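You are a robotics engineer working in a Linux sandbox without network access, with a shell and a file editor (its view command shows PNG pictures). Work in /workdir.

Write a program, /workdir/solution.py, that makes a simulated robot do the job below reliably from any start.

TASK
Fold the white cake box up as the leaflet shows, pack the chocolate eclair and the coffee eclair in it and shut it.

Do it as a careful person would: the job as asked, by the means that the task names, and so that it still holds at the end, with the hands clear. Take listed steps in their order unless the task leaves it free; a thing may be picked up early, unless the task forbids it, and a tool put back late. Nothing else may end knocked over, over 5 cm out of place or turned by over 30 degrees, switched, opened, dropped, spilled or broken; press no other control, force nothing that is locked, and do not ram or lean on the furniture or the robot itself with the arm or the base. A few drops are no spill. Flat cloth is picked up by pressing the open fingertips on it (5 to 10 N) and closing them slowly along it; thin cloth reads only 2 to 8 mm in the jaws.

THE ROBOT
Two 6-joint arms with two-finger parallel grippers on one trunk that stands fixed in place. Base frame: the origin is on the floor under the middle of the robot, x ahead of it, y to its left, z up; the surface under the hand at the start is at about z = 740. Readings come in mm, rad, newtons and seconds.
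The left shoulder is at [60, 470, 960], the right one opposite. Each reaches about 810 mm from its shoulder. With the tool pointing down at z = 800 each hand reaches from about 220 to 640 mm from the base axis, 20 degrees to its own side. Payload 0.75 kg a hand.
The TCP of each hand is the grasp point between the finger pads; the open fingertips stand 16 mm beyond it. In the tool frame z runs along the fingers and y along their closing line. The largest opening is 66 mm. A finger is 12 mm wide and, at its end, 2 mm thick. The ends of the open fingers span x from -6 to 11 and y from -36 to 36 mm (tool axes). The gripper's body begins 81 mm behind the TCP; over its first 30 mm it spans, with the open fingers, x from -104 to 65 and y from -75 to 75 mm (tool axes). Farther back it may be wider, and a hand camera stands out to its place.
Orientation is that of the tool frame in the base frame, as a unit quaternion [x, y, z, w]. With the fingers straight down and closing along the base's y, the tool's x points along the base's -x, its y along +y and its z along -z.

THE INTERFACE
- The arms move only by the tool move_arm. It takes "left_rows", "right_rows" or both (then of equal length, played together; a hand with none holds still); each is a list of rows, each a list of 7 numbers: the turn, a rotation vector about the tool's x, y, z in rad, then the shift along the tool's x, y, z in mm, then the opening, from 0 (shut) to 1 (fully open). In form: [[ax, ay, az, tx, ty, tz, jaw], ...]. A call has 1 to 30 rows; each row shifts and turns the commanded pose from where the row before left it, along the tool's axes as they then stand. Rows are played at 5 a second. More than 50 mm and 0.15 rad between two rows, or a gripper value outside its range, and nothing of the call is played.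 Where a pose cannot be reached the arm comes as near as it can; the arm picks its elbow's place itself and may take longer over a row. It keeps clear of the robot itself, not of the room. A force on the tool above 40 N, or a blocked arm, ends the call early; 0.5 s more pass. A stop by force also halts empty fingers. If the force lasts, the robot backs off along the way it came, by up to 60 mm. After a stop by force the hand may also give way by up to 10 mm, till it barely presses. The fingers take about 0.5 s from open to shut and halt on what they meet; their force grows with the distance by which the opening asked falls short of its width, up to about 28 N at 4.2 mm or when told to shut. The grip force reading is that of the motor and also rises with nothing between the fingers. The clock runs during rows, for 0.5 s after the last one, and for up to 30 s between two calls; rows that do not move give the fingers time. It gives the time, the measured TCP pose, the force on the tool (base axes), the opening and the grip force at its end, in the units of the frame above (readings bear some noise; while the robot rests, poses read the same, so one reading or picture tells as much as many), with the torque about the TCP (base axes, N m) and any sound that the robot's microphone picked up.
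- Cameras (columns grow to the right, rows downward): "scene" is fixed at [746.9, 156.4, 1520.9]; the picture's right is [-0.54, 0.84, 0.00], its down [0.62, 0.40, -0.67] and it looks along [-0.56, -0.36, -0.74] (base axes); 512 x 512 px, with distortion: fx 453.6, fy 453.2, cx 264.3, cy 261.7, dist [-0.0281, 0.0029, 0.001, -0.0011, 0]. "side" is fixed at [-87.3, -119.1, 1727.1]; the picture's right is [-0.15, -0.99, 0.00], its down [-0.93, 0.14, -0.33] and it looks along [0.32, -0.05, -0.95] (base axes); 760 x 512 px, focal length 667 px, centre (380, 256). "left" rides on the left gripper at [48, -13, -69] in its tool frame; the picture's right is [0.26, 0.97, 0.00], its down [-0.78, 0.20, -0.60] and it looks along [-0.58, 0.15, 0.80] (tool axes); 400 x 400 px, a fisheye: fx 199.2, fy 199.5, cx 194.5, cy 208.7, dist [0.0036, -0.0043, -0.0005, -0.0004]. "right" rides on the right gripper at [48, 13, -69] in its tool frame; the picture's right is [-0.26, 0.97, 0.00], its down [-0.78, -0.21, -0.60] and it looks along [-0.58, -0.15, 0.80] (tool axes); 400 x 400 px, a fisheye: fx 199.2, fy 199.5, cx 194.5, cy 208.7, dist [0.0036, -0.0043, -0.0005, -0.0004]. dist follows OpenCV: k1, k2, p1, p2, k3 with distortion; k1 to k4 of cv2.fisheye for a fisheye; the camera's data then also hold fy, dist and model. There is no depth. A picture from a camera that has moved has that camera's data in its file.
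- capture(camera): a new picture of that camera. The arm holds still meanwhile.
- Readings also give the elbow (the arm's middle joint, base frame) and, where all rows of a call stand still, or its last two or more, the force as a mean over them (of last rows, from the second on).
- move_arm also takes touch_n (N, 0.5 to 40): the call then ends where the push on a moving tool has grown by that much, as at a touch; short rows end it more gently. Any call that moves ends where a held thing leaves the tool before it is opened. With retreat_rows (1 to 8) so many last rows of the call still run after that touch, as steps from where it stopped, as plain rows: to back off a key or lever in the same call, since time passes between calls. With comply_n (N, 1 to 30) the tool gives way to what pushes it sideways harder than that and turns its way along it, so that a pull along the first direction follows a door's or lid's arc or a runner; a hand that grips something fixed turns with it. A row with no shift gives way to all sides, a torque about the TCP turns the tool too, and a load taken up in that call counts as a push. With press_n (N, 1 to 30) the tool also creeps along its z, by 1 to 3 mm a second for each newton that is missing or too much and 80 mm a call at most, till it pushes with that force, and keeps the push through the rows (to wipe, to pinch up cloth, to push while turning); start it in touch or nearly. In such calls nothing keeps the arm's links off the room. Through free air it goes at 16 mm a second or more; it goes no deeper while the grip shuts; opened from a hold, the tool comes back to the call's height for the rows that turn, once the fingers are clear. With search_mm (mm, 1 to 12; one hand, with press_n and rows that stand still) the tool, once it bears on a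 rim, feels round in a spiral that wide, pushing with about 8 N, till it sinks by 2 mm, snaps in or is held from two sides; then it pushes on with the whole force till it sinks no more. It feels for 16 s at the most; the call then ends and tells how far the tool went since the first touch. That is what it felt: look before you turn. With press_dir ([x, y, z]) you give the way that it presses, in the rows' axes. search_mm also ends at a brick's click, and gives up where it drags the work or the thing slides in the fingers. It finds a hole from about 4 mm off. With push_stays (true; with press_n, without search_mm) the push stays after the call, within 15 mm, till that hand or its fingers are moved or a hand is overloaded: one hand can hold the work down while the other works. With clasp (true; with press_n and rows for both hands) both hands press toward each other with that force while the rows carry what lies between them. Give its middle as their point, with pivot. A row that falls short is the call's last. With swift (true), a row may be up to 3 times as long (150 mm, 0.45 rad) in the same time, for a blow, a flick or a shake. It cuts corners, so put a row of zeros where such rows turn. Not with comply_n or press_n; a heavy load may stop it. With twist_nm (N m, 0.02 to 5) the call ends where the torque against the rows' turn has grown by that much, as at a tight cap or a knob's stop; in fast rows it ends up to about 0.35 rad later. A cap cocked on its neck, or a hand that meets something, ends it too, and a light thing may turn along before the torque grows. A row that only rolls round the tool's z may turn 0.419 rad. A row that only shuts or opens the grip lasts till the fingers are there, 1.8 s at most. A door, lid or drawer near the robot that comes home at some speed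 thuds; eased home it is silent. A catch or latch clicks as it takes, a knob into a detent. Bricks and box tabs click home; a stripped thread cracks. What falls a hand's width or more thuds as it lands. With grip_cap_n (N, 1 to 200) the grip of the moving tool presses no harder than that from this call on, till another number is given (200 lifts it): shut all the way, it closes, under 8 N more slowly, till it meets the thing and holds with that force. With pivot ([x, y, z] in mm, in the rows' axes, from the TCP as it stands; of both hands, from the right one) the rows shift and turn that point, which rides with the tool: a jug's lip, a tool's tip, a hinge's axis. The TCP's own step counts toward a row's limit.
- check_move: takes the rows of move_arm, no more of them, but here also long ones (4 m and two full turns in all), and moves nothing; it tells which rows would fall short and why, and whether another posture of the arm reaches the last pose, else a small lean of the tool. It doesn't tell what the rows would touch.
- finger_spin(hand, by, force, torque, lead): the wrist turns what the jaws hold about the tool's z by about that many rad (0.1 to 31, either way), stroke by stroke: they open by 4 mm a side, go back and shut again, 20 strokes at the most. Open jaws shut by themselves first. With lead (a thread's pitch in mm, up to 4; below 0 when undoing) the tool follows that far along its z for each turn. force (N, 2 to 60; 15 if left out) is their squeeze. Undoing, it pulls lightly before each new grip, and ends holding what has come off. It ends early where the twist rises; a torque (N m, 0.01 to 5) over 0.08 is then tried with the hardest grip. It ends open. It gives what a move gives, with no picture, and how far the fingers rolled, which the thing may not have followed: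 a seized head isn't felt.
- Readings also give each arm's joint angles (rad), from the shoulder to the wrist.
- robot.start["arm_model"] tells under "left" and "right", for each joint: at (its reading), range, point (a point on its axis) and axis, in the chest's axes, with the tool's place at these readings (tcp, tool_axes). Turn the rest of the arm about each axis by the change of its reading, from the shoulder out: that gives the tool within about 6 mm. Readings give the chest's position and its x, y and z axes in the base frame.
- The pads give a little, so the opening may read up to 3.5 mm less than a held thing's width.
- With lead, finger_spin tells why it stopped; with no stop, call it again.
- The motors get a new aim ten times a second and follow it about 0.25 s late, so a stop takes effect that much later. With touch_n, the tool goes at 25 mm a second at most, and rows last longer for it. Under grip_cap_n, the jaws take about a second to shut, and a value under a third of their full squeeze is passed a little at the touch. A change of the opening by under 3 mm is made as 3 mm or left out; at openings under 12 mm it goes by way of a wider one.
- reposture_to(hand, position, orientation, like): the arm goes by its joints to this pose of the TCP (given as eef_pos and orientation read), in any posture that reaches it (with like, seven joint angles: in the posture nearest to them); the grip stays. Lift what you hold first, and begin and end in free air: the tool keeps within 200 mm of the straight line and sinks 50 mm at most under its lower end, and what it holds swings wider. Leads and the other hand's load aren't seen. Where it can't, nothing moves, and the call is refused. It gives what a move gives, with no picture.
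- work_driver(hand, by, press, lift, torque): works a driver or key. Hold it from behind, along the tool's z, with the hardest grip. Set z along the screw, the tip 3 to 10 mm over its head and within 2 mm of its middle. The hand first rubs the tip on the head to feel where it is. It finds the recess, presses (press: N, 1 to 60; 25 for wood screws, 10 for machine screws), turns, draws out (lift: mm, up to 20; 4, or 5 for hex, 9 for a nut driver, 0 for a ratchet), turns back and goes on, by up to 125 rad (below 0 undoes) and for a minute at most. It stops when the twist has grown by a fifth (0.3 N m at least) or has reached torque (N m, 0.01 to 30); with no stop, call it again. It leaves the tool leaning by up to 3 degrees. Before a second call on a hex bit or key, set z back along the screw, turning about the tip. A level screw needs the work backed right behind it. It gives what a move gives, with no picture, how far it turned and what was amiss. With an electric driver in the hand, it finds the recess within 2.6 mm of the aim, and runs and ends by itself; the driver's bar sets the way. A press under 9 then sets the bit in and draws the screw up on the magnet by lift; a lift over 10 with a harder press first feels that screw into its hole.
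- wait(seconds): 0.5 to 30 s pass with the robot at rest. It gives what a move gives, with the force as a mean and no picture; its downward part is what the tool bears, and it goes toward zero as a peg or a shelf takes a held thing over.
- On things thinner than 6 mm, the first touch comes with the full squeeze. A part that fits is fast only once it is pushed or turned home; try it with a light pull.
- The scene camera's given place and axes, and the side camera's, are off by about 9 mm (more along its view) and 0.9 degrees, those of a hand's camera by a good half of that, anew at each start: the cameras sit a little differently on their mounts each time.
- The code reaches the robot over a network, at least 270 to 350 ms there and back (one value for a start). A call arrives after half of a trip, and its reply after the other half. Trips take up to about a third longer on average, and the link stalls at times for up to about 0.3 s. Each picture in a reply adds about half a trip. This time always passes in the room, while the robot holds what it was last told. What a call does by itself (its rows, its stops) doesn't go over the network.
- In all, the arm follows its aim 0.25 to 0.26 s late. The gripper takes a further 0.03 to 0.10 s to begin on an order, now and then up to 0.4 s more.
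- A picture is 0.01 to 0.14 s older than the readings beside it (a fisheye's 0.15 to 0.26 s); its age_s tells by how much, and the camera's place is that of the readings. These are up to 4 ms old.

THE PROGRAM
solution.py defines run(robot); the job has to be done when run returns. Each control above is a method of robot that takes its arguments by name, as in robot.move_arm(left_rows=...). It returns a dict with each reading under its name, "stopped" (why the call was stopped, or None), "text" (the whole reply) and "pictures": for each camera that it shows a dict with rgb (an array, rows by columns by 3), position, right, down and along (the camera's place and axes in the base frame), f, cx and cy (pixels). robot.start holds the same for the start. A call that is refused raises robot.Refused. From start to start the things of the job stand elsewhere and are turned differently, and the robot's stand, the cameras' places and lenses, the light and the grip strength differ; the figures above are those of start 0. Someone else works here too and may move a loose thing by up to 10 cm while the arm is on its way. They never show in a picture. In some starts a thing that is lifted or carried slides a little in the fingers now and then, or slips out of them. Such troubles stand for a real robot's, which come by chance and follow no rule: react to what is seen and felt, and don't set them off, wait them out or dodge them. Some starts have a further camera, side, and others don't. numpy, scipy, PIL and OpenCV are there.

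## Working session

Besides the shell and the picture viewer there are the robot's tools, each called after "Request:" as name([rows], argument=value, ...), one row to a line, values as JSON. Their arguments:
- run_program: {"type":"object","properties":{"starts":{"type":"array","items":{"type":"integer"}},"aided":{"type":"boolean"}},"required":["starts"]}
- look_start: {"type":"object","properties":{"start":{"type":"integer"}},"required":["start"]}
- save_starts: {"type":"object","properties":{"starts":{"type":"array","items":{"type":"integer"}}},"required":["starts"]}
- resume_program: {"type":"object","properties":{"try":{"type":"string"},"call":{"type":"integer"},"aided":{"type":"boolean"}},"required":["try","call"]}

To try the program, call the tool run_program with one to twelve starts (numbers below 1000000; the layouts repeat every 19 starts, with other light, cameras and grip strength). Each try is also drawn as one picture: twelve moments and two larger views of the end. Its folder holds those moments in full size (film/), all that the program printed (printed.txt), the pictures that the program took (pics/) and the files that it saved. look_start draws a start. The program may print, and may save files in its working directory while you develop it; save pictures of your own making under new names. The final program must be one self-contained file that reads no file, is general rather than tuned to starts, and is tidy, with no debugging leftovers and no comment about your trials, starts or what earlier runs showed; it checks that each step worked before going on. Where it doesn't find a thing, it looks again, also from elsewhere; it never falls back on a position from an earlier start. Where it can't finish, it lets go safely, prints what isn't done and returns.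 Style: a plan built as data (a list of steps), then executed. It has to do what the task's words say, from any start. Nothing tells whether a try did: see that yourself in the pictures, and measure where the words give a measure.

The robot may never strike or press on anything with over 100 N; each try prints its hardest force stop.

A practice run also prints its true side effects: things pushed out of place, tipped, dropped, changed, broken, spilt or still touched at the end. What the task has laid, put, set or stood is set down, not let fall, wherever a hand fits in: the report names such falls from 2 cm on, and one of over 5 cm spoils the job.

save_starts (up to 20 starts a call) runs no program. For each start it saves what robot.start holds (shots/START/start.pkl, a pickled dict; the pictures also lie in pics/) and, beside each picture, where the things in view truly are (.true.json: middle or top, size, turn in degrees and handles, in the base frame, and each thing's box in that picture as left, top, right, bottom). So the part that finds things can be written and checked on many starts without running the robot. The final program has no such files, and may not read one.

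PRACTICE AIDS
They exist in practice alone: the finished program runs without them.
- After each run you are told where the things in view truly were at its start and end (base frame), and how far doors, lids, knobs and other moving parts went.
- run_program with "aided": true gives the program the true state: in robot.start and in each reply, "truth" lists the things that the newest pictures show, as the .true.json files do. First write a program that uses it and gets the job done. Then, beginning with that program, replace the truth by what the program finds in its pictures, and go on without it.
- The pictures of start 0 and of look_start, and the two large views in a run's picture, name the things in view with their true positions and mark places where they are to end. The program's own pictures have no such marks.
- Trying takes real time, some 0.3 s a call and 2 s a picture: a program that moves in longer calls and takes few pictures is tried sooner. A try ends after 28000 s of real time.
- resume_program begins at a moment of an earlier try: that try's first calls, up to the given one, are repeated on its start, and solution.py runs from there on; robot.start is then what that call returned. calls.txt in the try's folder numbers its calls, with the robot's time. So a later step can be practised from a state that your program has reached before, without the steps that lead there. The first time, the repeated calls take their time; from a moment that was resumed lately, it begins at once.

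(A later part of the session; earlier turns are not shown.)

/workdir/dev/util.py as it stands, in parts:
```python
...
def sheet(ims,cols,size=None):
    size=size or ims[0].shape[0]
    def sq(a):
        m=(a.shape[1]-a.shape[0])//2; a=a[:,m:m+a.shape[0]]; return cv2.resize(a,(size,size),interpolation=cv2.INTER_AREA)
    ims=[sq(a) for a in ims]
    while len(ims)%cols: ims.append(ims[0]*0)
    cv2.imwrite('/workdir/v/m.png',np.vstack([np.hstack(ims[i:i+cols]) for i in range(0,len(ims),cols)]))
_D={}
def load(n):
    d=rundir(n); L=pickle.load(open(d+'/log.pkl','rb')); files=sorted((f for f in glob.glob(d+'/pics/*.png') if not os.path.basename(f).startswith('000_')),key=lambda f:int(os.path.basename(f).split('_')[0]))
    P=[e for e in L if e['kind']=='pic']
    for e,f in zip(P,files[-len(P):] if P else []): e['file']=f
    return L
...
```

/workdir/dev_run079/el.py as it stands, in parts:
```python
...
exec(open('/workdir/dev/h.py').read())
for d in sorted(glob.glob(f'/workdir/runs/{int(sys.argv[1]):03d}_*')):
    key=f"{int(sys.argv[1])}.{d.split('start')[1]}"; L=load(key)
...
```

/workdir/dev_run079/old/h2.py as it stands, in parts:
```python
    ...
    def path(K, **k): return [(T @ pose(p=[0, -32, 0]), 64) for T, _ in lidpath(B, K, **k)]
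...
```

Request:
run_program(starts=[156,157,158,159,160,161,162,163,164,165,166,167])

```text
start 156: the program ran to its end; ended at 2231 s after 984 calls; force stops 2, the hardest at 44 N; side effects: none; picture: runs/080_start156/film.png
truly, at the start (base frame, mm): white cake box middle [461.0, -240.0, 741.0], turned 164.0 degrees; chocolate eclair middle [530.0, 117.0, 756.0], turned 178.0 degrees; white cake box inside top [461.0, -242.0, 743.0], turned 164.0 degrees; coffee eclair middle [455.0, 120.0, 756.0], turned 178.0 degrees; small baking tray middle [493.0, 118.0, 745.0], turned 178.0 degrees; white cake box right front ear middle [390.0, -103.0, 741.0], turned to -0.0 degrees (shut 90.0, open 0.0); white cake box right side middle [359.0, -211.0, 741.0], turned to 0.0 degrees (shut 90.0, open 0.0); white cake box inner wall middle [507.0, -80.0, 741.0], turned to 0.0 degrees (shut 90.0, open 0.0); white cake box right back ear middle [329.0, -317.0, 741.0], turned to 0.0 degrees (shut 90.0, open 0.0); white cake box wall top middle [500.0, -106.0, 741.0], turned to -0.0 degrees (shut 90.0, open 0.0); white cake box front wall middle [492.0, -133.0, 741.0], turned to -0.0 degrees (shut 90.0, open 0.0); white cake box back wall middle [431.0, -347.0, 741.0], turned to -0.0 degrees (shut 90.0, open 0.0); white cake box right lid wing middle [309.0, -426.0, 741.0], turned to 0.0 degrees (shut 90.0, open 0.0); white cake box left side middle [563.0, -269.0, 741.0], turned to 0.0 degrees (shut 90.0, open 0.0); white cake box lid middle [402.0, -449.0, 741.0], turned to 0.0 degrees (shut 90.0, open 0.0); white cake box left front ear middle [594.0, -161.0, 741.0], turned to -0.0 degrees (shut 90.0, open 0.0)
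truly, at the end (base frame, mm): white cake box inside top [336.0, -90.0, 743.0], turned -169.0 degrees; white cake box back wall middle [352.0, -174.0, 766.0], turned to 88.2 degrees (shut 90.0, open 0.0); white cake box right lid wing middle [263.0, -106.0, 769.0], turned to 97.6 degrees (shut 90.0, open 0.0); white cake box lid middle [336.0, -94.0, 788.0], turned to 93.4 degrees (shut 90.0, open 0.0); white cake box right side middle [255.0, -103.0, 766.0], turned to 89.4 degrees (shut 90.0, open 0.0)
truly, parts that move: white cake box right front ear turns from 90 (shut) to 0 (open) degrees: -0 at the start, -3.6 to 133.4 on the way, 89.6 at the end; white cake box right side turns from 90 (shut) to 0 (open) degrees: 0 at the start, 0 to 136.3 on the way, 89.4 at the end; white cake box inner wall turns from 90 (shut) to 0 (open) degrees: 0 at the start, -1.1 to 119.8 on the way, 96.6 at the end; white cake box right back ear turns from 90 (shut) to 0 (open) degrees: 0 at the start, -3.6 to 157.4 on the way, 90.4 at the end; white cake box wall top turns from 90 (shut) to 0 (open) degrees: -0 at the start, -0.1 to 85 on the way, 82.5 at the end; white cake box front wall turns from 90 (shut) to 0 (open) degrees: -0 at the start, -0.2 to 92.1 on the way, 89.5 at the end; white cake box back wall turns from 90 (shut) to 0 (open) degrees: -0 at the start, -0.9 to 90.7 on the way, 88.2 at the end; white cake box right lid wing turns from 90 (shut) to 0 (open) degrees: 0 at the start, 0 to 164 on the way, 97.6 at the end
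The box is folded, packed and shut.

start 157: the program ran to its end; ended at 2631 s after 1176 calls; force stops 0; side effects: none; picture: runs/080_start157/film.png
truly, at the start (base frame, mm): white cake box middle [456.0, -298.0, 741.0], turned -176.0 degrees; chocolate eclair middle [453.0, 111.0, 756.0], turned -146.0 degrees; white cake box inside top [456.0, -300.0, 743.0], turned -176.0 degrees; coffee eclair middle [390.0, 68.0, 756.0], turned -146.0 degrees; small baking tray middle [422.0, 89.0, 745.0], turned -146.0 degrees; white cake box inner wall middle [444.0, -132.0, 741.0], turned to 0.0 degrees (shut 90.0, open 0.0); white cake box wall top middle [446.0, -159.0, 741.0], turned to -0.0 degrees (shut 90.0, open 0.0); white cake box right front ear middle [342.0, -194.0, 741.0], turned to -0.0 degrees (shut 90.0, open 0.0); white cake box right side middle [350.0, -306.0, 741.0], turned to 0.0 degrees (shut 90.0, open 0.0); white cake box front wall middle [448.0, -187.0, 741.0], turned to -0.0 degrees (shut 90.0, open 0.0); white cake box right back ear middle [359.0, -416.0, 741.0], turned to 0.0 degrees (shut 90.0, open 0.0); white cake box left front ear middle [554.0, -178.0, 741.0], turned to -0.0 degrees (shut 90.0, open 0.0); white cake box back wall middle [465.0, -409.0, 741.0], turned to -0.0 degrees (shut 90.0, open 0.0); white cake box left side middle [562.0, -290.0, 741.0], turned to 0.0 degrees (shut 90.0, open 0.0); white cake box left back ear middle [570.0, -400.0, 741.0], turned to 0.0 degrees (shut 90.0, open 0.0); white cake box right lid wing middle [377.0, -525.0, 741.0], turned to 0.0 degrees (shut 90.0, open 0.0)
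truly, at the end (base frame, mm): white cake box middle [345.0, -114.0, 741.0], turned -171.0 degrees; white cake box inside top [345.0, -116.0, 743.0], turned -171.0 degrees; white cake box back wall middle [358.0, -201.0, 766.0], turned to 87.6 degrees (shut 90.0, open 0.0); white cake box right lid wing middle [272.0, -130.0, 768.0], turned to 97.6 degrees (shut 90.0, open 0.0); white cake box lid middle [346.0, -121.0, 787.0], turned to 94.7 degrees (shut 90.0, open 0.0); white cake box right side middle [264.0, -126.0, 766.0], turned to 89.6 degrees (shut 90.0, open 0.0)
truly, parts that move: white cake box inner wall turns from 90 (shut) to 0 (open) degrees: 0 at the start, -1.4 to 108.9 on the way, 87.2 at the end; white cake box wall top turns from 90 (shut) to 0 (open) degrees: -0 at the start, -0.1 to 97.9 on the way, 92 at the end; white cake box right front ear turns from 90 (shut) to 0 (open) degrees: -0 at the start, -5.2 to 126.5 on the way, 89.6 at the end; white cake box right side turns from 90 (shut) to 0 (open) degrees: 0 at the start, 0 to 137 on the way, 89.6 at the end; white cake box front wall turns from 90 (shut) to 0 (open) degrees: -0 at the start, -0.2 to 91.2 on the way, 89.4 at the end; white cake box right back ear turns from 90 (shut) to 0 (open) degrees: 0 at the start, -5.2 to 157.8 on the way, 89.5 at the end; white cake box left front ear turns from 90 (shut) to 0 (open) degrees: -0 at the start, -5.3 to 128.6 on the way, 89.6 at the end; white cake box back wall turns from 90 (shut) to 0 (open) degrees: -0 at the start, -0.9 to 90.8 on the way, 87.6 at the end
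The box is folded, packed and shut.

start 158: the program ran to its end; ended at 2589 s after 1224 calls; force stops 2, the hardest at 51 N; side effects: none; picture: runs/080_start158/film.png
truly, at the start (base frame, mm): white cake box middle [345.0, -47.0, 741.0], turned 164.0 degrees; chocolate eclair middle [354.0, 220.0, 756.0], turned 67.0 degrees; white cake box inside top [345.0, -49.0, 743.0], turned 164.0 degrees; coffee eclair middle [384.0, 290.0, 756.0], turned 67.0 degrees; white cake box right side middle [244.0, -17.0, 741.0], turned to -0.0 degrees (shut 90.0, open 0.0); small baking tray middle [369.0, 255.0, 745.0], turned 67.0 degrees; white cake box back wall middle [314.0, -154.0, 741.0], turned to -0.0 degrees (shut 90.0, open 0.0); white cake box right back ear middle [212.0, -123.0, 741.0], turned to 0.0 degrees (shut 90.0, open 0.0); white cake box front wall middle [377.0, 60.0, 741.0], turned to -0.0 degrees (shut 90.0, open 0.0); white cake box right front ear middle [276.0, 91.0, 741.0], turned to -0.0 degrees (shut 90.0, open 0.0); white cake box left side middle [447.0, -77.0, 741.0], turned to -0.0 degrees (shut 90.0, open 0.0); white cake box left back ear middle [416.0, -183.0, 741.0], turned to 0.0 degrees (shut 90.0, open 0.0); white cake box wall top middle [385.0, 86.0, 741.0], turned to -0.0 degrees (shut 90.0, open 0.0); white cake box lid middle [284.0, -255.0, 741.0], turned to 0.0 degrees (shut 90.0, open 0.0); white cake box right lid wing middle [191.0, -231.0, 741.0], turned to 0.0 degrees (shut 90.0, open 0.0); white cake box inner wall middle [393.0, 113.0, 741.0], turned to 0.0 degrees (shut 90.0, open 0.0)
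truly, at the end (base frame, mm): white cake box inside top [342.0, -96.0, 743.0], turned -173.0 degrees; small baking tray middle [369.0, 255.0, 745.0], turned 67.0 degrees; white cake box back wall middle [352.0, -181.0, 766.0], turned to 87.6 degrees (shut 90.0, open 0.0); white cake box lid middle [343.0, -101.0, 787.0], turned to 94.7 degrees (shut 90.0, open 0.0); white cake box right lid wing middle [268.0, -107.0, 768.0], turned to 95.9 degrees (shut 90.0, open 0.0); white cake box right side middle [261.0, -103.0, 766.0], turned to 89.6 degrees (shut 90.0, open 0.0)
truly, parts that move: white cake box right side turns from 90 (shut) to 0 (open) degrees: -0 at the start, -0 to 136.5 on the way, 89.6 at the end; white cake box back wall turns from 90 (shut) to 0 (open) degrees: -0 at the start, -0.7 to 90.6 on the way, 87.6 at the end; white cake box right back ear turns from 90 (shut) to 0 (open) degrees: 0 at the start, -4 to 157.7 on the way, 89.5 at the end; white cake box front wall turns from 90 (shut) to 0 (open) degrees: -0 at the start, -0.3 to 91.7 on the way, 89.4 at the end; white cake box right front ear turns from 90 (shut) to 0 (open) degrees: -0 at the start, -4 to 127.1 on the way, 89.6 at the end; white cake box left side turns from 90 (shut) to 0 (open) degrees: -0 at the start, -0 to 136.5 on the way, 89.6 at the end; white cake box left back ear turns from 90 (shut) to 0 (open) degrees: 0 at the start, -4.1 to 156.4 on the way, 89.5 at the end; white cake box wall top turns from 90 (shut) to 0 (open) degrees: -0 at the start, -0.1 to 101.8 on the way, 92.4 at the end
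The box is folded, packed and shut.

start 159: the program ran to its end; ended at 2221 s after 1041 calls; force stops 0; side effects: none; picture: runs/080_start159/film.png
truly, at the start (base frame, mm): white cake box middle [360.0, -211.0, 741.0], turned 177.0 degrees; chocolate eclair middle [443.0, 222.0, 756.0], turned -145.0 degrees; white cake box inside top [360.0, -212.0, 743.0], turned 177.0 degrees; coffee eclair middle [381.0, 179.0, 756.0], turned -145.0 degrees; white cake box front wall middle [367.0, -99.0, 741.0], turned to -0.0 degrees (shut 90.0, open 0.0); white cake box wall top middle [369.0, -72.0, 741.0], turned to -0.0 degrees (shut 90.0, open 0.0); white cake box right front ear middle [261.0, -92.0, 741.0], turned to -0.0 degrees (shut 90.0, open 0.0); white cake box inner wall middle [370.0, -44.0, 741.0], turned to 0.0 degrees (shut 90.0, open 0.0); white cake box right side middle [254.0, -204.0, 741.0], turned to 0.0 degrees (shut 90.0, open 0.0); white cake box left front ear middle [473.0, -105.0, 741.0], turned to -0.0 degrees (shut 90.0, open 0.0); white cake box left side middle [466.0, -217.0, 741.0], turned to 0.0 degrees (shut 90.0, open 0.0); white cake box back wall middle [354.0, -322.0, 741.0], turned to -0.0 degrees (shut 90.0, open 0.0); cake box leaflet middle [609.0, -202.0, 873.0], turned -100.0 degrees; white cake box right back ear middle [248.0, -315.0, 741.0], turned to 0.0 degrees (shut 90.0, open 0.0); white cake box left back ear middle [460.0, -327.0, 741.0], turned to 0.0 degrees (shut 90.0, open 0.0); small baking tray middle [412.0, 201.0, 745.0], turned -145.0 degrees
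truly, at the end (base frame, mm): white cake box inside top [347.0, -82.0, 743.0], turned -172.0 degrees; white cake box back wall middle [359.0, -167.0, 766.0], turned to 88.1 degrees (shut 90.0, open 0.0); small baking tray middle [412.0, 201.0, 745.0], turned -145.0 degrees
truly, parts that move: white cake box front wall turns from 90 (shut) to 0 (open) degrees: -0 at the start, -0.3 to 90.5 on the way, 89.4 at the end; white cake box wall top turns from 90 (shut) to 0 (open) degrees: -0 at the start, -0.1 to 97.3 on the way, 90.2 at the end; white cake box right front ear turns from 90 (shut) to 0 (open) degrees: -0 at the start, -19.4 to 129.8 on the way, 89.6 at the end; white cake box inner wall turns from 90 (shut) to 0 (open) degrees: 0 at the start, -0.9 to 109.2 on the way, 89 at the end; white cake box right side turns from 90 (shut) to 0 (open) degrees: 0 at the start, 0 to 144.8 on the way, 89.5 at the end; white cake box left front ear turns from 90 (shut) to 0 (open) degrees: -0 at the start, -1.9 to 132 on the way, 89.6 at the end; white cake box left side turns from 90 (shut) to 0 (open) degrees: 0 at the start, 0 to 135.3 on the way, 89.5 at the end; white cake box back wall turns from 90 (shut) to 0 (open) degrees: -0 at the start, -0.9 to 90.6 on the way, 88.1 at the end
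The box is folded, packed and shut.

start 160: the program ran to its end; ended at 2107 s after 975 calls; force stops 2, the hardest at 47 N; side effects: none; picture: runs/080_start160/film.png
truly, at the start (base frame, mm): white cake box middle [379.0, -308.0, 741.0], turned -173.0 degrees; chocolate eclair middle [426.0, 165.0, 756.0], turned -113.0 degrees; white cake box inside top [380.0, -310.0, 743.0], turned -173.0 degrees; coffee eclair middle [397.0, 95.0, 756.0], turned -113.0 degrees; small baking tray middle [411.0, 130.0, 745.0], turned -113.0 degrees; white cake box back wall middle [392.0, -419.0, 741.0], turned to -0.0 degrees (shut 90.0, open 0.0); cake box leaflet middle [620.0, -350.0, 873.0], turned -89.0 degrees; white cake box left back ear middle [498.0, -406.0, 741.0], turned to 0.0 degrees (shut 90.0, open 0.0); white cake box right back ear middle [287.0, -431.0, 741.0], turned to 0.0 degrees (shut 90.0, open 0.0); white cake box inner wall middle [360.0, -143.0, 741.0], turned to 0.0 degrees (shut 90.0, open 0.0); white cake box lid middle [405.0, -524.0, 741.0], turned to 0.0 degrees (shut 90.0, open 0.0); white cake box left side middle [485.0, -296.0, 741.0], turned to 0.0 degrees (shut 90.0, open 0.0); white cake box right side middle [274.0, -321.0, 741.0], turned to 0.0 degrees (shut 90.0, open 0.0); white cake box wall top middle [363.0, -170.0, 741.0], turned to -0.0 degrees (shut 90.0, open 0.0); white cake box left lid wing middle [501.0, -516.0, 741.0], turned to 0.0 degrees (shut 90.0, open 0.0); white cake box right lid wing middle [310.0, -539.0, 741.0], turned to 0.0 degrees (shut 90.0, open 0.0)
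truly, at the end (base frame, mm): white cake box inside top [341.0, -115.0, 743.0], turned -168.0 degrees; white cake box back wall middle [359.0, -199.0, 766.0], turned to 88.1 degrees (shut 90.0, open 0.0); cake box leaflet middle [627.0, -348.0, 873.0], turned -89.0 degrees; white cake box right lid wing middle [269.0, -132.0, 769.0], turned to 96.7 degrees (shut 90.0, open 0.0); white cake box lid middle [342.0, -119.0, 788.0], turned to 93.4 degrees (shut 90.0, open 0.0); white cake box right side middle [261.0, -130.0, 766.0], turned to 89.5 degrees (shut 90.0, open 0.0)
truly, parts that move: white cake box back wall turns from 90 (shut) to 0 (open) degrees: -0 at the start, -0.7 to 90.7 on the way, 88.1 at the end; white cake box left back ear turns from 90 (shut) to 0 (open) degrees: 0 at the start, -16.9 to 160.3 on the way, 94.2 at the end; white cake box right back ear turns from 90 (shut) to 0 (open) degrees: 0 at the start, -4.5 to 154.2 on the way, 91.2 at the end; white cake box inner wall turns from 90 (shut) to 0 (open) degrees: 0 at the start, -0.4 to 123.3 on the way, 95.5 at the end; white cake box lid turns from 90 (shut) to 0 (open) degrees: 0 at the start, -0.2 to 93.4 on the way, 93.4 at the end; white cake box left side turns from 90 (shut) to 0 (open) degrees: 0 at the start, 0 to 142.2 on the way, 89.5 at the end; white cake box right side turns from 90 (shut) to 0 (open) degrees: 0 at the start, 0 to 136.7 on the way, 89.5 at the end; white cake box wall top turns from 90 (shut) to 0 (open) degrees: -0 at the start, -0.5 to 85.7 on the way, 83.6 at the end
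The box is folded, packed and shut.

start 161: the program ran to its end; ended at 2592 s after 1154 calls; force stops 0; side effects: none; picture: runs/080_start161/film.png
truly, at the start (base frame, mm): white cake box middle [343.0, -146.0, 741.0], turned 169.0 degrees; chocolate eclair middle [377.0, 201.0, 756.0], turned -128.0 degrees; white cake box inside top [343.0, -148.0, 743.0], turned 169.0 degrees; coffee eclair middle [331.0, 141.0, 756.0], turned -128.0 degrees; white cake box left side middle [448.0, -166.0, 741.0], turned to 0.0 degrees (shut 90.0, open 0.0); white cake box back wall middle [323.0, -256.0, 741.0], turned to -0.0 degrees (shut 90.0, open 0.0); white cake box left back ear middle [427.0, -275.0, 741.0], turned to 0.0 degrees (shut 90.0, open 0.0); white cake box front wall middle [364.0, -37.0, 741.0], turned to -0.0 degrees (shut 90.0, open 0.0); white cake box right side middle [239.0, -127.0, 741.0], turned to 0.0 degrees (shut 90.0, open 0.0); white cake box left front ear middle [468.0, -55.0, 741.0], turned to -0.0 degrees (shut 90.0, open 0.0); cake box leaflet middle [620.0, -190.0, 873.0], turned -100.0 degrees; small baking tray middle [354.0, 171.0, 745.0], turned -128.0 degrees; white cake box wall top middle [369.0, -9.0, 741.0], turned to -0.0 degrees (shut 90.0, open 0.0); white cake box right back ear middle [219.0, -235.0, 741.0], turned to 0.0 degrees (shut 90.0, open 0.0); white cake box inner wall middle [374.0, 18.0, 741.0], turned to 0.0 degrees (shut 90.0, open 0.0); white cake box right front ear middle [260.0, -16.0, 741.0], turned to -0.0 degrees (shut 90.0, open 0.0)
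truly, at the end (base frame, mm): white cake box middle [348.0, -95.0, 741.0], turned 179.0 degrees; white cake box inside top [348.0, -96.0, 743.0], turned 179.0 degrees; white cake box back wall middle [347.0, -182.0, 766.0], turned to 87.6 degrees (shut 90.0, open 0.0); small baking tray middle [355.0, 165.0, 745.0], turned -128.0 degrees; white cake box lid middle [348.0, -102.0, 787.0], turned to 94.6 degrees (shut 90.0, open 0.0)
truly, parts that move: white cake box left side turns from 90 (shut) to 0 (open) degrees: 0 at the start, 0 to 138.7 on the way, 89.6 at the end; white cake box back wall turns from 90 (shut) to 0 (open) degrees: -0 at the start, -1.1 to 90.6 on the way, 87.6 at the end; white cake box left back ear turns from 90 (shut) to 0 (open) degrees: 0 at the start, -6.2 to 156.4 on the way, 89.5 at the end; white cake box front wall turns from 90 (shut) to 0 (open) degrees: -0 at the start, -0.2 to 91.1 on the way, 89.4 at the end; white cake box right side turns from 90 (shut) to 0 (open) degrees: 0 at the start, 0 to 140.1 on the way, 89.6 at the end; white cake box left front ear turns from 90 (shut) to 0 (open) degrees: -0 at the start, -6.1 to 133.8 on the way, 89.6 at the end; white cake box wall top turns from 90 (shut) to 0 (open) degrees: -0 at the start, -0.1 to 98.1 on the way, 92.5 at the end; white cake box right back ear turns from 90 (shut) to 0 (open) degrees: 0 at the start, -11.6 to 156.1 on the way, 89.5 at the end
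The box is folded, packed and shut.

start 162: the program ran to its end; ended at 2190 s after 1010 calls; force stops 0; side effects: none; picture: runs/080_start162/film.png
truly, at the start (base frame, mm): white cake box middle [360.0, -146.0, 741.0], turned 166.0 degrees; chocolate eclair middle [402.0, 209.0, 756.0], turned 62.0 degrees; white cake box inside top [359.0, -148.0, 743.0], turned 166.0 degrees; coffee eclair middle [437.0, 277.0, 756.0], turned 62.0 degrees; white cake box front wall middle [387.0, -38.0, 741.0], turned to -0.0 degrees (shut 90.0, open 0.0); white cake box wall top middle [394.0, -11.0, 741.0], turned to -0.0 degrees (shut 90.0, open 0.0); white cake box right side middle [257.0, -120.0, 741.0], turned to 0.0 degrees (shut 90.0, open 0.0); white cake box right front ear middle [285.0, -11.0, 741.0], turned to -0.0 degrees (shut 90.0, open 0.0); white cake box inner wall middle [401.0, 16.0, 741.0], turned to 0.0 degrees (shut 90.0, open 0.0); white cake box left side middle [462.0, -172.0, 741.0], turned to -0.0 degrees (shut 90.0, open 0.0); white cake box left front ear middle [490.0, -63.0, 741.0], turned to -0.0 degrees (shut 90.0, open 0.0); small baking tray middle [420.0, 243.0, 745.0], turned 62.0 degrees; white cake box back wall middle [332.0, -254.0, 741.0], turned to -0.0 degrees (shut 90.0, open 0.0); white cake box right back ear middle [229.0, -227.0, 741.0], turned to 0.0 degrees (shut 90.0, open 0.0); white cake box left back ear middle [435.0, -279.0, 741.0], turned to 0.0 degrees (shut 90.0, open 0.0); white cake box lid middle [306.0, -356.0, 741.0], turned to -0.0 degrees (shut 90.0, open 0.0)
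truly, at the end (base frame, mm): white cake box inside top [339.0, -93.0, 743.0], turned -173.0 degrees; small baking tray middle [420.0, 243.0, 745.0], turned 62.0 degrees; white cake box back wall middle [350.0, -178.0, 766.0], turned to 88.0 degrees (shut 90.0, open 0.0); white cake box lid middle [339.0, -98.0, 788.0], turned to 93.8 degrees (shut 90.0, open 0.0); white cake box right lid wing middle [266.0, -105.0, 769.0], turned to 98.8 degrees (shut 90.0, open 0.0); white cake box right side middle [257.0, -102.0, 766.0], turned to 89.5 degrees (shut 90.0, open 0.0)
truly, parts that move: white cake box front wall turns from 90 (shut) to 0 (open) degrees: -0 at the start, -0.4 to 91.4 on the way, 89.4 at the end; white cake box wall top turns from 90 (shut) to 0 (open) degrees: -0 at the start, -0.1 to 86.6 on the way, 84.9 at the end; white cake box right side turns from 90 (shut) to 0 (open) degrees: 0 at the start, 0 to 147 on the way, 89.5 at the end; white cake box right front ear turns from 90 (shut) to 0 (open) degrees: -0 at the start, -25.4 to 130.3 on the way, 89.6 at the end; white cake box inner wall turns from 90 (shut) to 0 (open) degrees: 0 at the start, -1.4 to 121 on the way, 94.2 at the end; white cake box left side turns from 90 (shut) to 0 (open) degrees: -0 at the start, -0 to 135.3 on the way, 89.5 at the end; white cake box left front ear turns from 90 (shut) to 0 (open) degrees: -0 at the start, -3.1 to 132.6 on the way, 89.6 at the end; white cake box back wall turns from 90 (shut) to 0 (open) degrees: -0 at the start, -1.1 to 90.7 on the way, 88 at the end
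The box is folded, packed and shut.

start 163: the program ran to its end; ended at 2330 s after 1027 calls; force stops 0; side effects: none; picture: runs/080_start163/film.png
truly, at the start (base frame, mm): white cake box middle [358.0, -158.0, 741.0], turned 164.0 degrees; chocolate eclair middle [452.0, 274.0, 756.0], turned -147.0 degrees; white cake box inside top [357.0, -160.0, 743.0], turned 164.0 degrees; coffee eclair middle [389.0, 233.0, 756.0], turned -147.0 degrees; small baking tray middle [420.0, 253.0, 745.0], turned -147.0 degrees; white cake box right side middle [256.0, -129.0, 741.0], turned to 0.0 degrees (shut 90.0, open 0.0); white cake box front wall middle [389.0, -51.0, 741.0], turned to -0.0 degrees (shut 90.0, open 0.0); white cake box right front ear middle [287.0, -21.0, 741.0], turned to -0.0 degrees (shut 90.0, open 0.0); white cake box wall top middle [396.0, -25.0, 741.0], turned to -0.0 degrees (shut 90.0, open 0.0); white cake box back wall middle [327.0, -265.0, 741.0], turned to -0.0 degrees (shut 90.0, open 0.0); white cake box left side middle [460.0, -188.0, 741.0], turned to -0.0 degrees (shut 90.0, open 0.0); white cake box inner wall middle [404.0, 2.0, 741.0], turned to 0.0 degrees (shut 90.0, open 0.0); white cake box right back ear middle [225.0, -236.0, 741.0], turned to 0.0 degrees (shut 90.0, open 0.0); white cake box left front ear middle [491.0, -80.0, 741.0], turned to -0.0 degrees (shut 90.0, open 0.0); white cake box left back ear middle [429.0, -294.0, 741.0], turned to 0.0 degrees (shut 90.0, open 0.0); white cake box lid middle [298.0, -367.0, 741.0], turned to -0.0 degrees (shut 90.0, open 0.0)
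truly, at the end (base frame, mm): white cake box inside top [336.0, -92.0, 743.0], turned -173.0 degrees; small baking tray middle [420.0, 253.0, 745.0], turned -147.0 degrees; white cake box back wall middle [348.0, -178.0, 766.0], turned to 87.7 degrees (shut 90.0, open 0.0); white cake box lid middle [337.0, -98.0, 788.0], turned to 94.0 degrees (shut 90.0, open 0.0); white cake box right lid wing middle [263.0, -105.0, 769.0], turned to 97.4 degrees (shut 90.0, open 0.0); white cake box right side middle [255.0, -101.0, 766.0], turned to 89.5 degrees (shut 90.0, open 0.0)
truly, parts that move: white cake box right side turns from 90 (shut) to 0 (open) degrees: 0 at the start, 0 to 147.3 on the way, 89.5 at the end; white cake box front wall turns from 90 (shut) to 0 (open) degrees: -0 at the start, -0.3 to 91.3 on the way, 89.4 at the end; white cake box right front ear turns from 90 (shut) to 0 (open) degrees: -0 at the start, -26.3 to 131.2 on the way, 89.6 at the end; white cake box wall top turns from 90 (shut) to 0 (open) degrees: -0 at the start, -0.1 to 87 on the way, 84.8 at the end; white cake box back wall turns from 90 (shut) to 0 (open) degrees: -0 at the start, -0.8 to 90.6 on the way, 87.7 at the end; white cake box left side turns from 90 (shut) to 0 (open) degrees: -0 at the start, -0 to 138.1 on the way, 89.5 at the end; white cake box inner wall turns from 90 (shut) to 0 (open) degrees: 0 at the start, -1.4 to 121 on the way, 94.4 at the end; white cake box right back ear turns from 90 (shut) to 0 (open) degrees: 0 at the start, -26.7 to 153.5 on the way, 89.7 at the end
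The box is folded, packed and shut.

start 164: the program ran to its end; ended at 2259 s after 994 calls; force stops 3, the hardest at 50 N; side effects: none; picture: runs/080_start164/film.png
truly, at the start (base frame, mm): white cake box middle [284.0, -47.0, 741.0], turned -173.0 degrees; chocolate eclair middle [364.0, 324.0, 756.0], turned -164.0 degrees; white cake box inside top [284.0, -49.0, 743.0], turned -173.0 degrees; coffee eclair middle [291.0, 302.0, 756.0], turned -164.0 degrees; small baking tray middle [328.0, 313.0, 745.0], turned -164.0 degrees; white cake box front wall middle [271.0, 63.0, 741.0], turned to -0.0 degrees (shut 90.0, open 0.0); white cake box left side middle [389.0, -35.0, 741.0], turned to -0.0 degrees (shut 90.0, open 0.0); white cake box right side middle [178.0, -59.0, 741.0], turned to -0.0 degrees (shut 90.0, open 0.0); white cake box wall top middle [267.0, 91.0, 741.0], turned to -0.0 degrees (shut 90.0, open 0.0); white cake box back wall middle [297.0, -158.0, 741.0], turned to -0.0 degrees (shut 90.0, open 0.0); white cake box left front ear middle [376.0, 77.0, 741.0], turned to -0.0 degrees (shut 90.0, open 0.0); white cake box right front ear middle [165.0, 52.0, 741.0], turned to -0.0 degrees (shut 90.0, open 0.0); white cake box inner wall middle [264.0, 118.0, 741.0], turned to 0.0 degrees (shut 90.0, open 0.0); white cake box left back ear middle [402.0, -145.0, 741.0], turned to 0.0 degrees (shut 90.0, open 0.0); white cake box right back ear middle [191.0, -169.0, 741.0], turned to 0.0 degrees (shut 90.0, open 0.0); cake box leaflet middle [578.0, -92.0, 873.0], turned -85.0 degrees
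truly, at the end (base frame, mm): white cake box inside top [334.0, -103.0, 743.0], turned -169.0 degrees; small baking tray middle [328.0, 313.0, 745.0], turned -164.0 degrees; white cake box back wall middle [349.0, -187.0, 766.0], turned to 87.7 degrees (shut 90.0, open 0.0); white cake box right lid wing middle [261.0, -119.0, 769.0], turned to 97.5 degrees (shut 90.0, open 0.0); white cake box lid middle [334.0, -108.0, 788.0], turned to 94.3 degrees (shut 90.0, open 0.0); white cake box right side middle [253.0, -116.0, 766.0], turned to 89.5 degrees (shut 90.0, open 0.0)
truly, parts that move: white cake box front wall turns from 90 (shut) to 0 (open) degrees: -0 at the start, -0.3 to 92.3 on the way, 89.4 at the end; white cake box left side turns from 90 (shut) to 0 (open) degrees: -0 at the start, -0 to 138.9 on the way, 89.5 at the end; white cake box right side turns from 90 (shut) to 0 (open) degrees: -0 at the start, -0 to 143.4 on the way, 89.5 at the end; white cake box wall top turns from 90 (shut) to 0 (open) degrees: -0 at the start, -0.1 to 90.7 on the way, 88.1 at the end; white cake box back wall turns from 90 (shut) to 0 (open) degrees: -0 at the start, -1.1 to 90.7 on the way, 87.7 at the end; white cake box left front ear turns from 90 (shut) to 0 (open) degrees: -0 at the start, -8.9 to 132.2 on the way, 89.6 at the end; white cake box right front ear turns from 90 (shut) to 0 (open) degrees: -0 at the start, -20.2 to 131.3 on the way, 89.6 at the end; white cake box inner wall turns from 90 (shut) to 0 (open) degrees: 0 at the start, -1.4 to 119.3 on the way, 91 at the end
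The box is folded, packed and shut.

start 165: the program ran to its end; ended at 2188 s after 1007 calls; force stops 1, the hardest at 40 N; side effects: none; picture: runs/080_start165/film.png
truly, at the start (base frame, mm): white cake box middle [326.0, -93.0, 741.0], turned 166.0 degrees; chocolate eclair middle [421.0, 221.0, 756.0], turned -158.0 degrees; white cake box inside top [326.0, -95.0, 743.0], turned 166.0 degrees; coffee eclair middle [351.0, 193.0, 756.0], turned -158.0 degrees; small baking tray middle [386.0, 207.0, 745.0], turned -158.0 degrees; white cake box inner wall middle [367.0, 69.0, 741.0], turned to 0.0 degrees (shut 90.0, open 0.0); white cake box left side middle [429.0, -119.0, 741.0], turned to 0.0 degrees (shut 90.0, open 0.0); white cake box wall top middle [360.0, 42.0, 741.0], turned to -0.0 degrees (shut 90.0, open 0.0); white cake box front wall middle [353.0, 15.0, 741.0], turned to -0.0 degrees (shut 90.0, open 0.0); white cake box back wall middle [299.0, -201.0, 741.0], turned to -0.0 degrees (shut 90.0, open 0.0); white cake box right side middle [223.0, -67.0, 741.0], turned to 0.0 degrees (shut 90.0, open 0.0); white cake box left back ear middle [402.0, -226.0, 741.0], turned to 0.0 degrees (shut 90.0, open 0.0); white cake box left front ear middle [456.0, -10.0, 741.0], turned to -0.0 degrees (shut 90.0, open 0.0); white cake box right front ear middle [251.0, 42.0, 741.0], turned to -0.0 degrees (shut 90.0, open 0.0); white cake box right back ear middle [197.0, -175.0, 741.0], turned to 0.0 degrees (shut 90.0, open 0.0); white cake box lid middle [274.0, -304.0, 741.0], turned to 0.0 degrees (shut 90.0, open 0.0)
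truly, at the end (base frame, mm): white cake box middle [348.0, -84.0, 741.0], turned -170.0 degrees; white cake box inside top [348.0, -85.0, 743.0], turned -170.0 degrees; white cake box back wall middle [363.0, -170.0, 766.0], turned to 88.0 degrees (shut 90.0, open 0.0); small baking tray middle [384.0, 206.0, 745.0], turned -158.0 degrees; white cake box right lid wing middle [275.0, -101.0, 769.0], turned to 97.7 degrees (shut 90.0, open 0.0); white cake box lid middle [349.0, -90.0, 788.0], turned to 93.8 degrees (shut 90.0, open 0.0); white cake box right side middle [267.0, -98.0, 766.0], turned to 89.5 degrees (shut 90.0, open 0.0)
truly, parts that move: white cake box inner wall turns from 90 (shut) to 0 (open) degrees: 0 at the start, -1.3 to 122.4 on the way, 94.6 at the end; white cake box left side turns from 90 (shut) to 0 (open) degrees: 0 at the start, 0 to 136.4 on the way, 89.5 at the end; white cake box wall top turns from 90 (shut) to 0 (open) degrees: -0 at the start, -0.1 to 87.1 on the way, 84.5 at the end; white cake box front wall turns from 90 (shut) to 0 (open) degrees: -0 at the start, -0.3 to 92.1 on the way, 89.4 at the end; white cake box back wall turns from 90 (shut) to 0 (open) degrees: -0 at the start, -0.8 to 90.7 on the way, 88 at the end; white cake box right side turns from 90 (shut) to 0 (open) degrees: 0 at the start, 0 to 143.6 on the way, 89.5 at the end; white cake box left back ear turns from 90 (shut) to 0 (open) degrees: 0 at the start, -3.8 to 158.4 on the way, 91.5 at the end; white cake box left front ear turns from 90 (shut) to 0 (open) degrees: -0 at the start, -3.8 to 132.3 on the way, 89.6 at the end
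The box is folded, packed and shut.

start 166: the program ran to its end; ended at 2098 s after 968 calls; force stops 0; side effects: none; picture: runs/080_start166/film.png
truly, at the start (base frame, mm): white cake box middle [400.0, -194.0, 741.0], turned 175.0 degrees; chocolate eclair middle [348.0, 199.0, 756.0], turned 77.0 degrees; white cake box inside top [400.0, -195.0, 743.0], turned 175.0 degrees; coffee eclair middle [365.0, 273.0, 756.0], turned 77.0 degrees; small baking tray middle [356.0, 236.0, 745.0], turned 77.0 degrees; white cake box right side middle [295.0, -185.0, 741.0], turned to 0.0 degrees (shut 90.0, open 0.0); white cake box right front ear middle [304.0, -73.0, 741.0], turned to -0.0 degrees (shut 90.0, open 0.0); white cake box front wall middle [409.0, -83.0, 741.0], turned to -0.0 degrees (shut 90.0, open 0.0); white cake box wall top middle [412.0, -55.0, 741.0], turned to -0.0 degrees (shut 90.0, open 0.0); white cake box inner wall middle [414.0, -28.0, 741.0], turned to 0.0 degrees (shut 90.0, open 0.0); white cake box right back ear middle [286.0, -295.0, 741.0], turned to 0.0 degrees (shut 90.0, open 0.0); white cake box back wall middle [391.0, -305.0, 741.0], turned to -0.0 degrees (shut 90.0, open 0.0); white cake box left side middle [506.0, -202.0, 741.0], turned to 0.0 degrees (shut 90.0, open 0.0); white cake box left front ear middle [515.0, -90.0, 741.0], turned to -0.0 degrees (shut 90.0, open 0.0); white cake box left back ear middle [497.0, -313.0, 741.0], turned to 0.0 degrees (shut 90.0, open 0.0); cake box leaflet middle [646.0, -208.0, 873.0], turned -92.0 degrees
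truly, at the end (base frame, mm): white cake box inside top [350.0, -71.0, 743.0], turned -173.0 degrees; small baking tray middle [356.0, 236.0, 745.0], turned 77.0 degrees; white cake box back wall middle [361.0, -156.0, 766.0], turned to 88.5 degrees (shut 90.0, open 0.0)
truly, parts that move: white cake box right side turns from 90 (shut) to 0 (open) degrees: 0 at the start, 0 to 137.8 on the way, 89.5 at the end; white cake box right front ear turns from 90 (shut) to 0 (open) degrees: -0 at the start, -6.8 to 130.8 on the way, 89.6 at the end; white cake box front wall turns from 90 (shut) to 0 (open) degrees: -0 at the start, -0.2 to 91.4 on the way, 89.4 at the end; white cake box wall top turns from 90 (shut) to 0 (open) degrees: -0 at the start, -0.1 to 90.2 on the way, 87.7 at the end; white cake box inner wall turns from 90 (shut) to 0 (open) degrees: 0 at the start, -1.3 to 110.2 on the way, 91.5 at the end; white cake box right back ear turns from 90 (shut) to 0 (open) degrees: 0 at the start, -6.8 to 152.8 on the way, 89.7 at the end; white cake box back wall turns from 90 (shut) to 0 (open) degrees: -0 at the start, -1.2 to 90.8 on the way, 88.5 at the end; white cake box left side turns from 90 (shut) to 0 (open) degrees: 0 at the start, 0 to 141.1 on the way, 89.8 at the end
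The box is folded, packed and shut.

start 167: the program ran to its end; ended at 2442 s after 1111 calls; force stops 0; side effects: none; picture: runs/080_start167/film.png
truly, at the start (base frame, mm): white cake box middle [467.0, -165.0, 741.0], turned 172.0 degrees; chocolate eclair middle [382.0, 147.0, 756.0], turned 2.0 degrees; white cake box inside top [467.0, -167.0, 743.0], turned 172.0 degrees; coffee eclair middle [458.0, 149.0, 756.0], turned 2.0 degrees; small baking tray middle [420.0, 148.0, 745.0], turned 2.0 degrees; white cake box right side middle [362.0, -150.0, 741.0], turned to 0.0 degrees (shut 90.0, open 0.0); white cake box right front ear middle [378.0, -39.0, 741.0], turned to -0.0 degrees (shut 90.0, open 0.0); white cake box right back ear middle [347.0, -260.0, 741.0], turned to 0.0 degrees (shut 90.0, open 0.0); white cake box inner wall middle [491.0, 0.0, 741.0], turned to 0.0 degrees (shut 90.0, open 0.0); white cake box wall top middle [487.0, -27.0, 741.0], turned to -0.0 degrees (shut 90.0, open 0.0); white cake box front wall middle [483.0, -55.0, 741.0], turned to -0.0 degrees (shut 90.0, open 0.0); white cake box back wall middle [451.0, -275.0, 741.0], turned to -0.0 degrees (shut 90.0, open 0.0); white cake box right lid wing middle [341.0, -370.0, 741.0], turned to 0.0 degrees (shut 90.0, open 0.0); white cake box lid middle [437.0, -380.0, 741.0], turned to 0.0 degrees (shut 90.0, open 0.0); white cake box left side middle [572.0, -180.0, 741.0], turned to 0.0 degrees (shut 90.0, open 0.0); white cake box left back ear middle [556.0, -290.0, 741.0], turned to 0.0 degrees (shut 90.0, open 0.0)
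truly, at the end (base frame, mm): white cake box inside top [365.0, -99.0, 743.0], turned -163.0 degrees; white cake box back wall middle [389.0, -181.0, 766.0], turned to 89.0 degrees (shut 90.0, open 0.0); white cake box right lid wing middle [293.0, -123.0, 768.0], turned to 94.3 degrees (shut 90.0, open 0.0); white cake box right side middle [286.0, -121.0, 766.0], turned to 89.5 degrees (shut 90.0, open 0.0); white cake box lid middle [366.0, -103.0, 787.0], turned to 93.2 degrees (shut 90.0, open 0.0); small baking tray middle [422.0, 147.0, 745.0], turned 2.0 degrees
truly, parts that move: white cake box right side turns from 90 (shut) to 0 (open) degrees: 0 at the start, 0 to 142.3 on the way, 89.5 at the end; white cake box right front ear turns from 90 (shut) to 0 (open) degrees: -0 at the start, -15.4 to 131.3 on the way, 89.6 at the end; white cake box right back ear turns from 90 (shut) to 0 (open) degrees: 0 at the start, -15.7 to 152.9 on the way, 89.5 at the end; white cake box inner wall turns from 90 (shut) to 0 (open) degrees: 0 at the start, -1.3 to 109.4 on the way, 87 at the end; white cake box wall top turns from 90 (shut) to 0 (open) degrees: -0 at the start, -0.1 to 98.9 on the way, 92.2 at the end; white cake box front wall turns from 90 (shut) to 0 (open) degrees: -0 at the start, -0.8 to 91.2 on the way, 89.4 at the end; white cake box back wall turns from 90 (shut) to 0 (open) degrees: -0 at the start, -0.9 to 90.7 on the way, 89 at the end; white cake box right lid wing turns from 90 (shut) to 0 (open) degrees: 0 at the start, 0 to 158.6 on the way, 94.3 at the end
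The box is folded, packed and shut.
```

```bash
cd /workdir; ls runs/080_start156 runs/080_start156/film; ls runs/080_start156/pics | tail -22; tail -25 runs/080_start156/calls.txt | cut -c1-160; cat runs/080_*/printed.txt
```

```text
runs/080_start156:
calls.txt
film
film.png
pics
printed.txt
solution.py

runs/080_start156/film:
00_0s.png
01_251s.png
02_640s.png
03_993s.png
04_1170s.png
05_1407s.png
06_1607s.png
07_1714s.png
08_1797s.png
09_1873s.png
10_2094s.png
11_2231s.png
962_left.json
962_left.png
977_left.json
977_left.png
978_scene.json
978_scene.png
979_side.json
979_side.png
980_left.json
980_left.png
984_right.json
984_right.png
985_scene.json
985_scene.png
986_side.json
986_side.png
989_left.json
989_left.png
990_scene.json
990_scene.png
991_side.json
991_side.png
960 2156.5 s move_arm
961 2158.4 s move_arm
962 2161.5 s move_arm
963 2166.3 s move_arm
964 2168.3 s move_arm
965 2173.3 s move_arm
966 2175.6 s move_arm
967 2178.1 s move_arm
968 2180.9 s move_arm
969 2183.6 s move_arm
970 2185.7 s move_arm
971 2187.2 s move_arm
972 2189.9 s move_arm
973 2191.8 s move_arm
974 2193.7 s move_arm
975 2194.8 s move_arm
976 2199.9 s move_arm
977 2201.8 s move_arm
978 2204.3 s move_arm
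979 2210.3 s wait
980 2216.6 s move_arm
981 2217.0 s capture
982 2217.6 s capture
983 2218.3 s capture
984 2231.2 s move_arm
The box is folded, packed and shut.
The box is folded, packed and shut.
The box is folded, packed and shut.
The box is folded, packed and shut.
The box is folded, packed and shut.
The box is folded, packed and shut.
The box is folded, packed and shut.
The box is folded, packed and shut.
The box is folded, packed and shut.
The box is folded, packed and shut.
The box is folded, packed and shut.
The box is folded, packed and shut.
```

View /workdir/runs/080_start159/film.png

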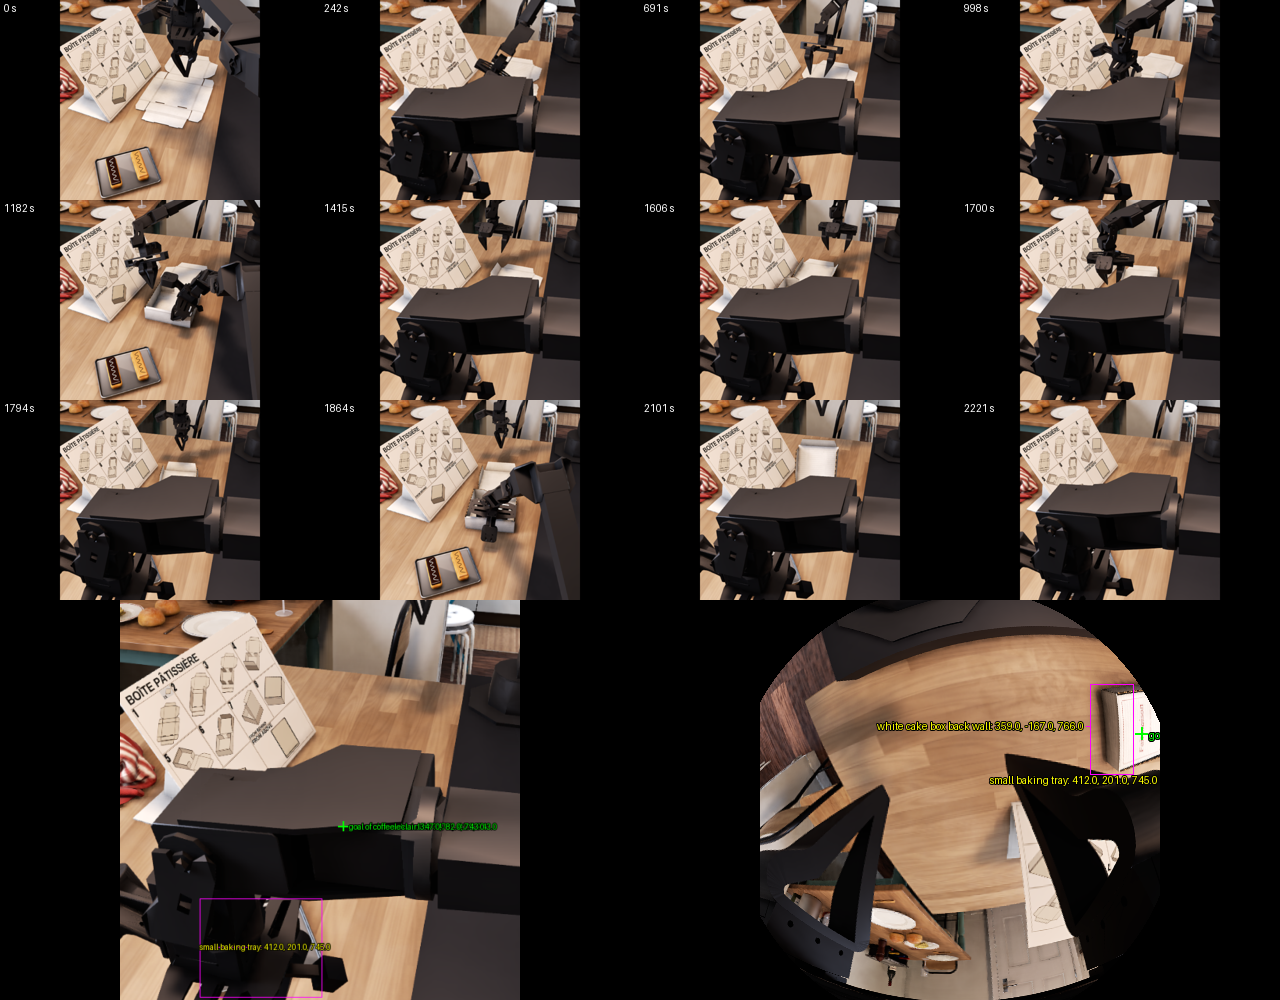

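```bash
cd /workdir/dev && cat > fin.py <<'E'
# fin.py RUN lo hi: for each start, the look into the packed box and the last look at the shut box (left camera)
import glob,sys,cv2,numpy as np,os
rows=[]
for d in sorted(glob.glob(f'/workdir/runs/{int(sys.argv[1]):03d}_*'))[int(sys.argv[2]):int(sys.argv[3])]:
    fs=sorted(glob.glob(d+'/pics/*.png'),key=lambda f:int(os.path.basename(f).split('_')[0]))
    left=[f for f in fs if f.endswith('left.png')]
    k=max(i for i,f in enumerate(fs) if f.endswith('right.png'))
    packed=[f for f in fs[:k] if f.endswith('left.png')][-1]
    ims=[cv2.resize(cv2.imread(f)[40:340,50:350],(330,330),interpolation=cv2.INTER_CUBIC) for f in (packed,left[-1])]
    cv2.putText(ims[0],d[-3:],(4,22),0,0.8,(0,255,0),2); rows.append(np.hstack(ims))
while len(rows)%2: rows.append(rows[0]*0)
cv2.imwrite('/workdir/v/m.png',np.vstack([np.hstack(rows[i:i+2]) for i in range(0,len(rows),2)]))
E
python fin.py 80 0 6; cp ../v/m.png ../v/m1.png; python fin.py 80 6 12; cp ../v/m.png ../v/m2.png
```

```text
(no output)
```

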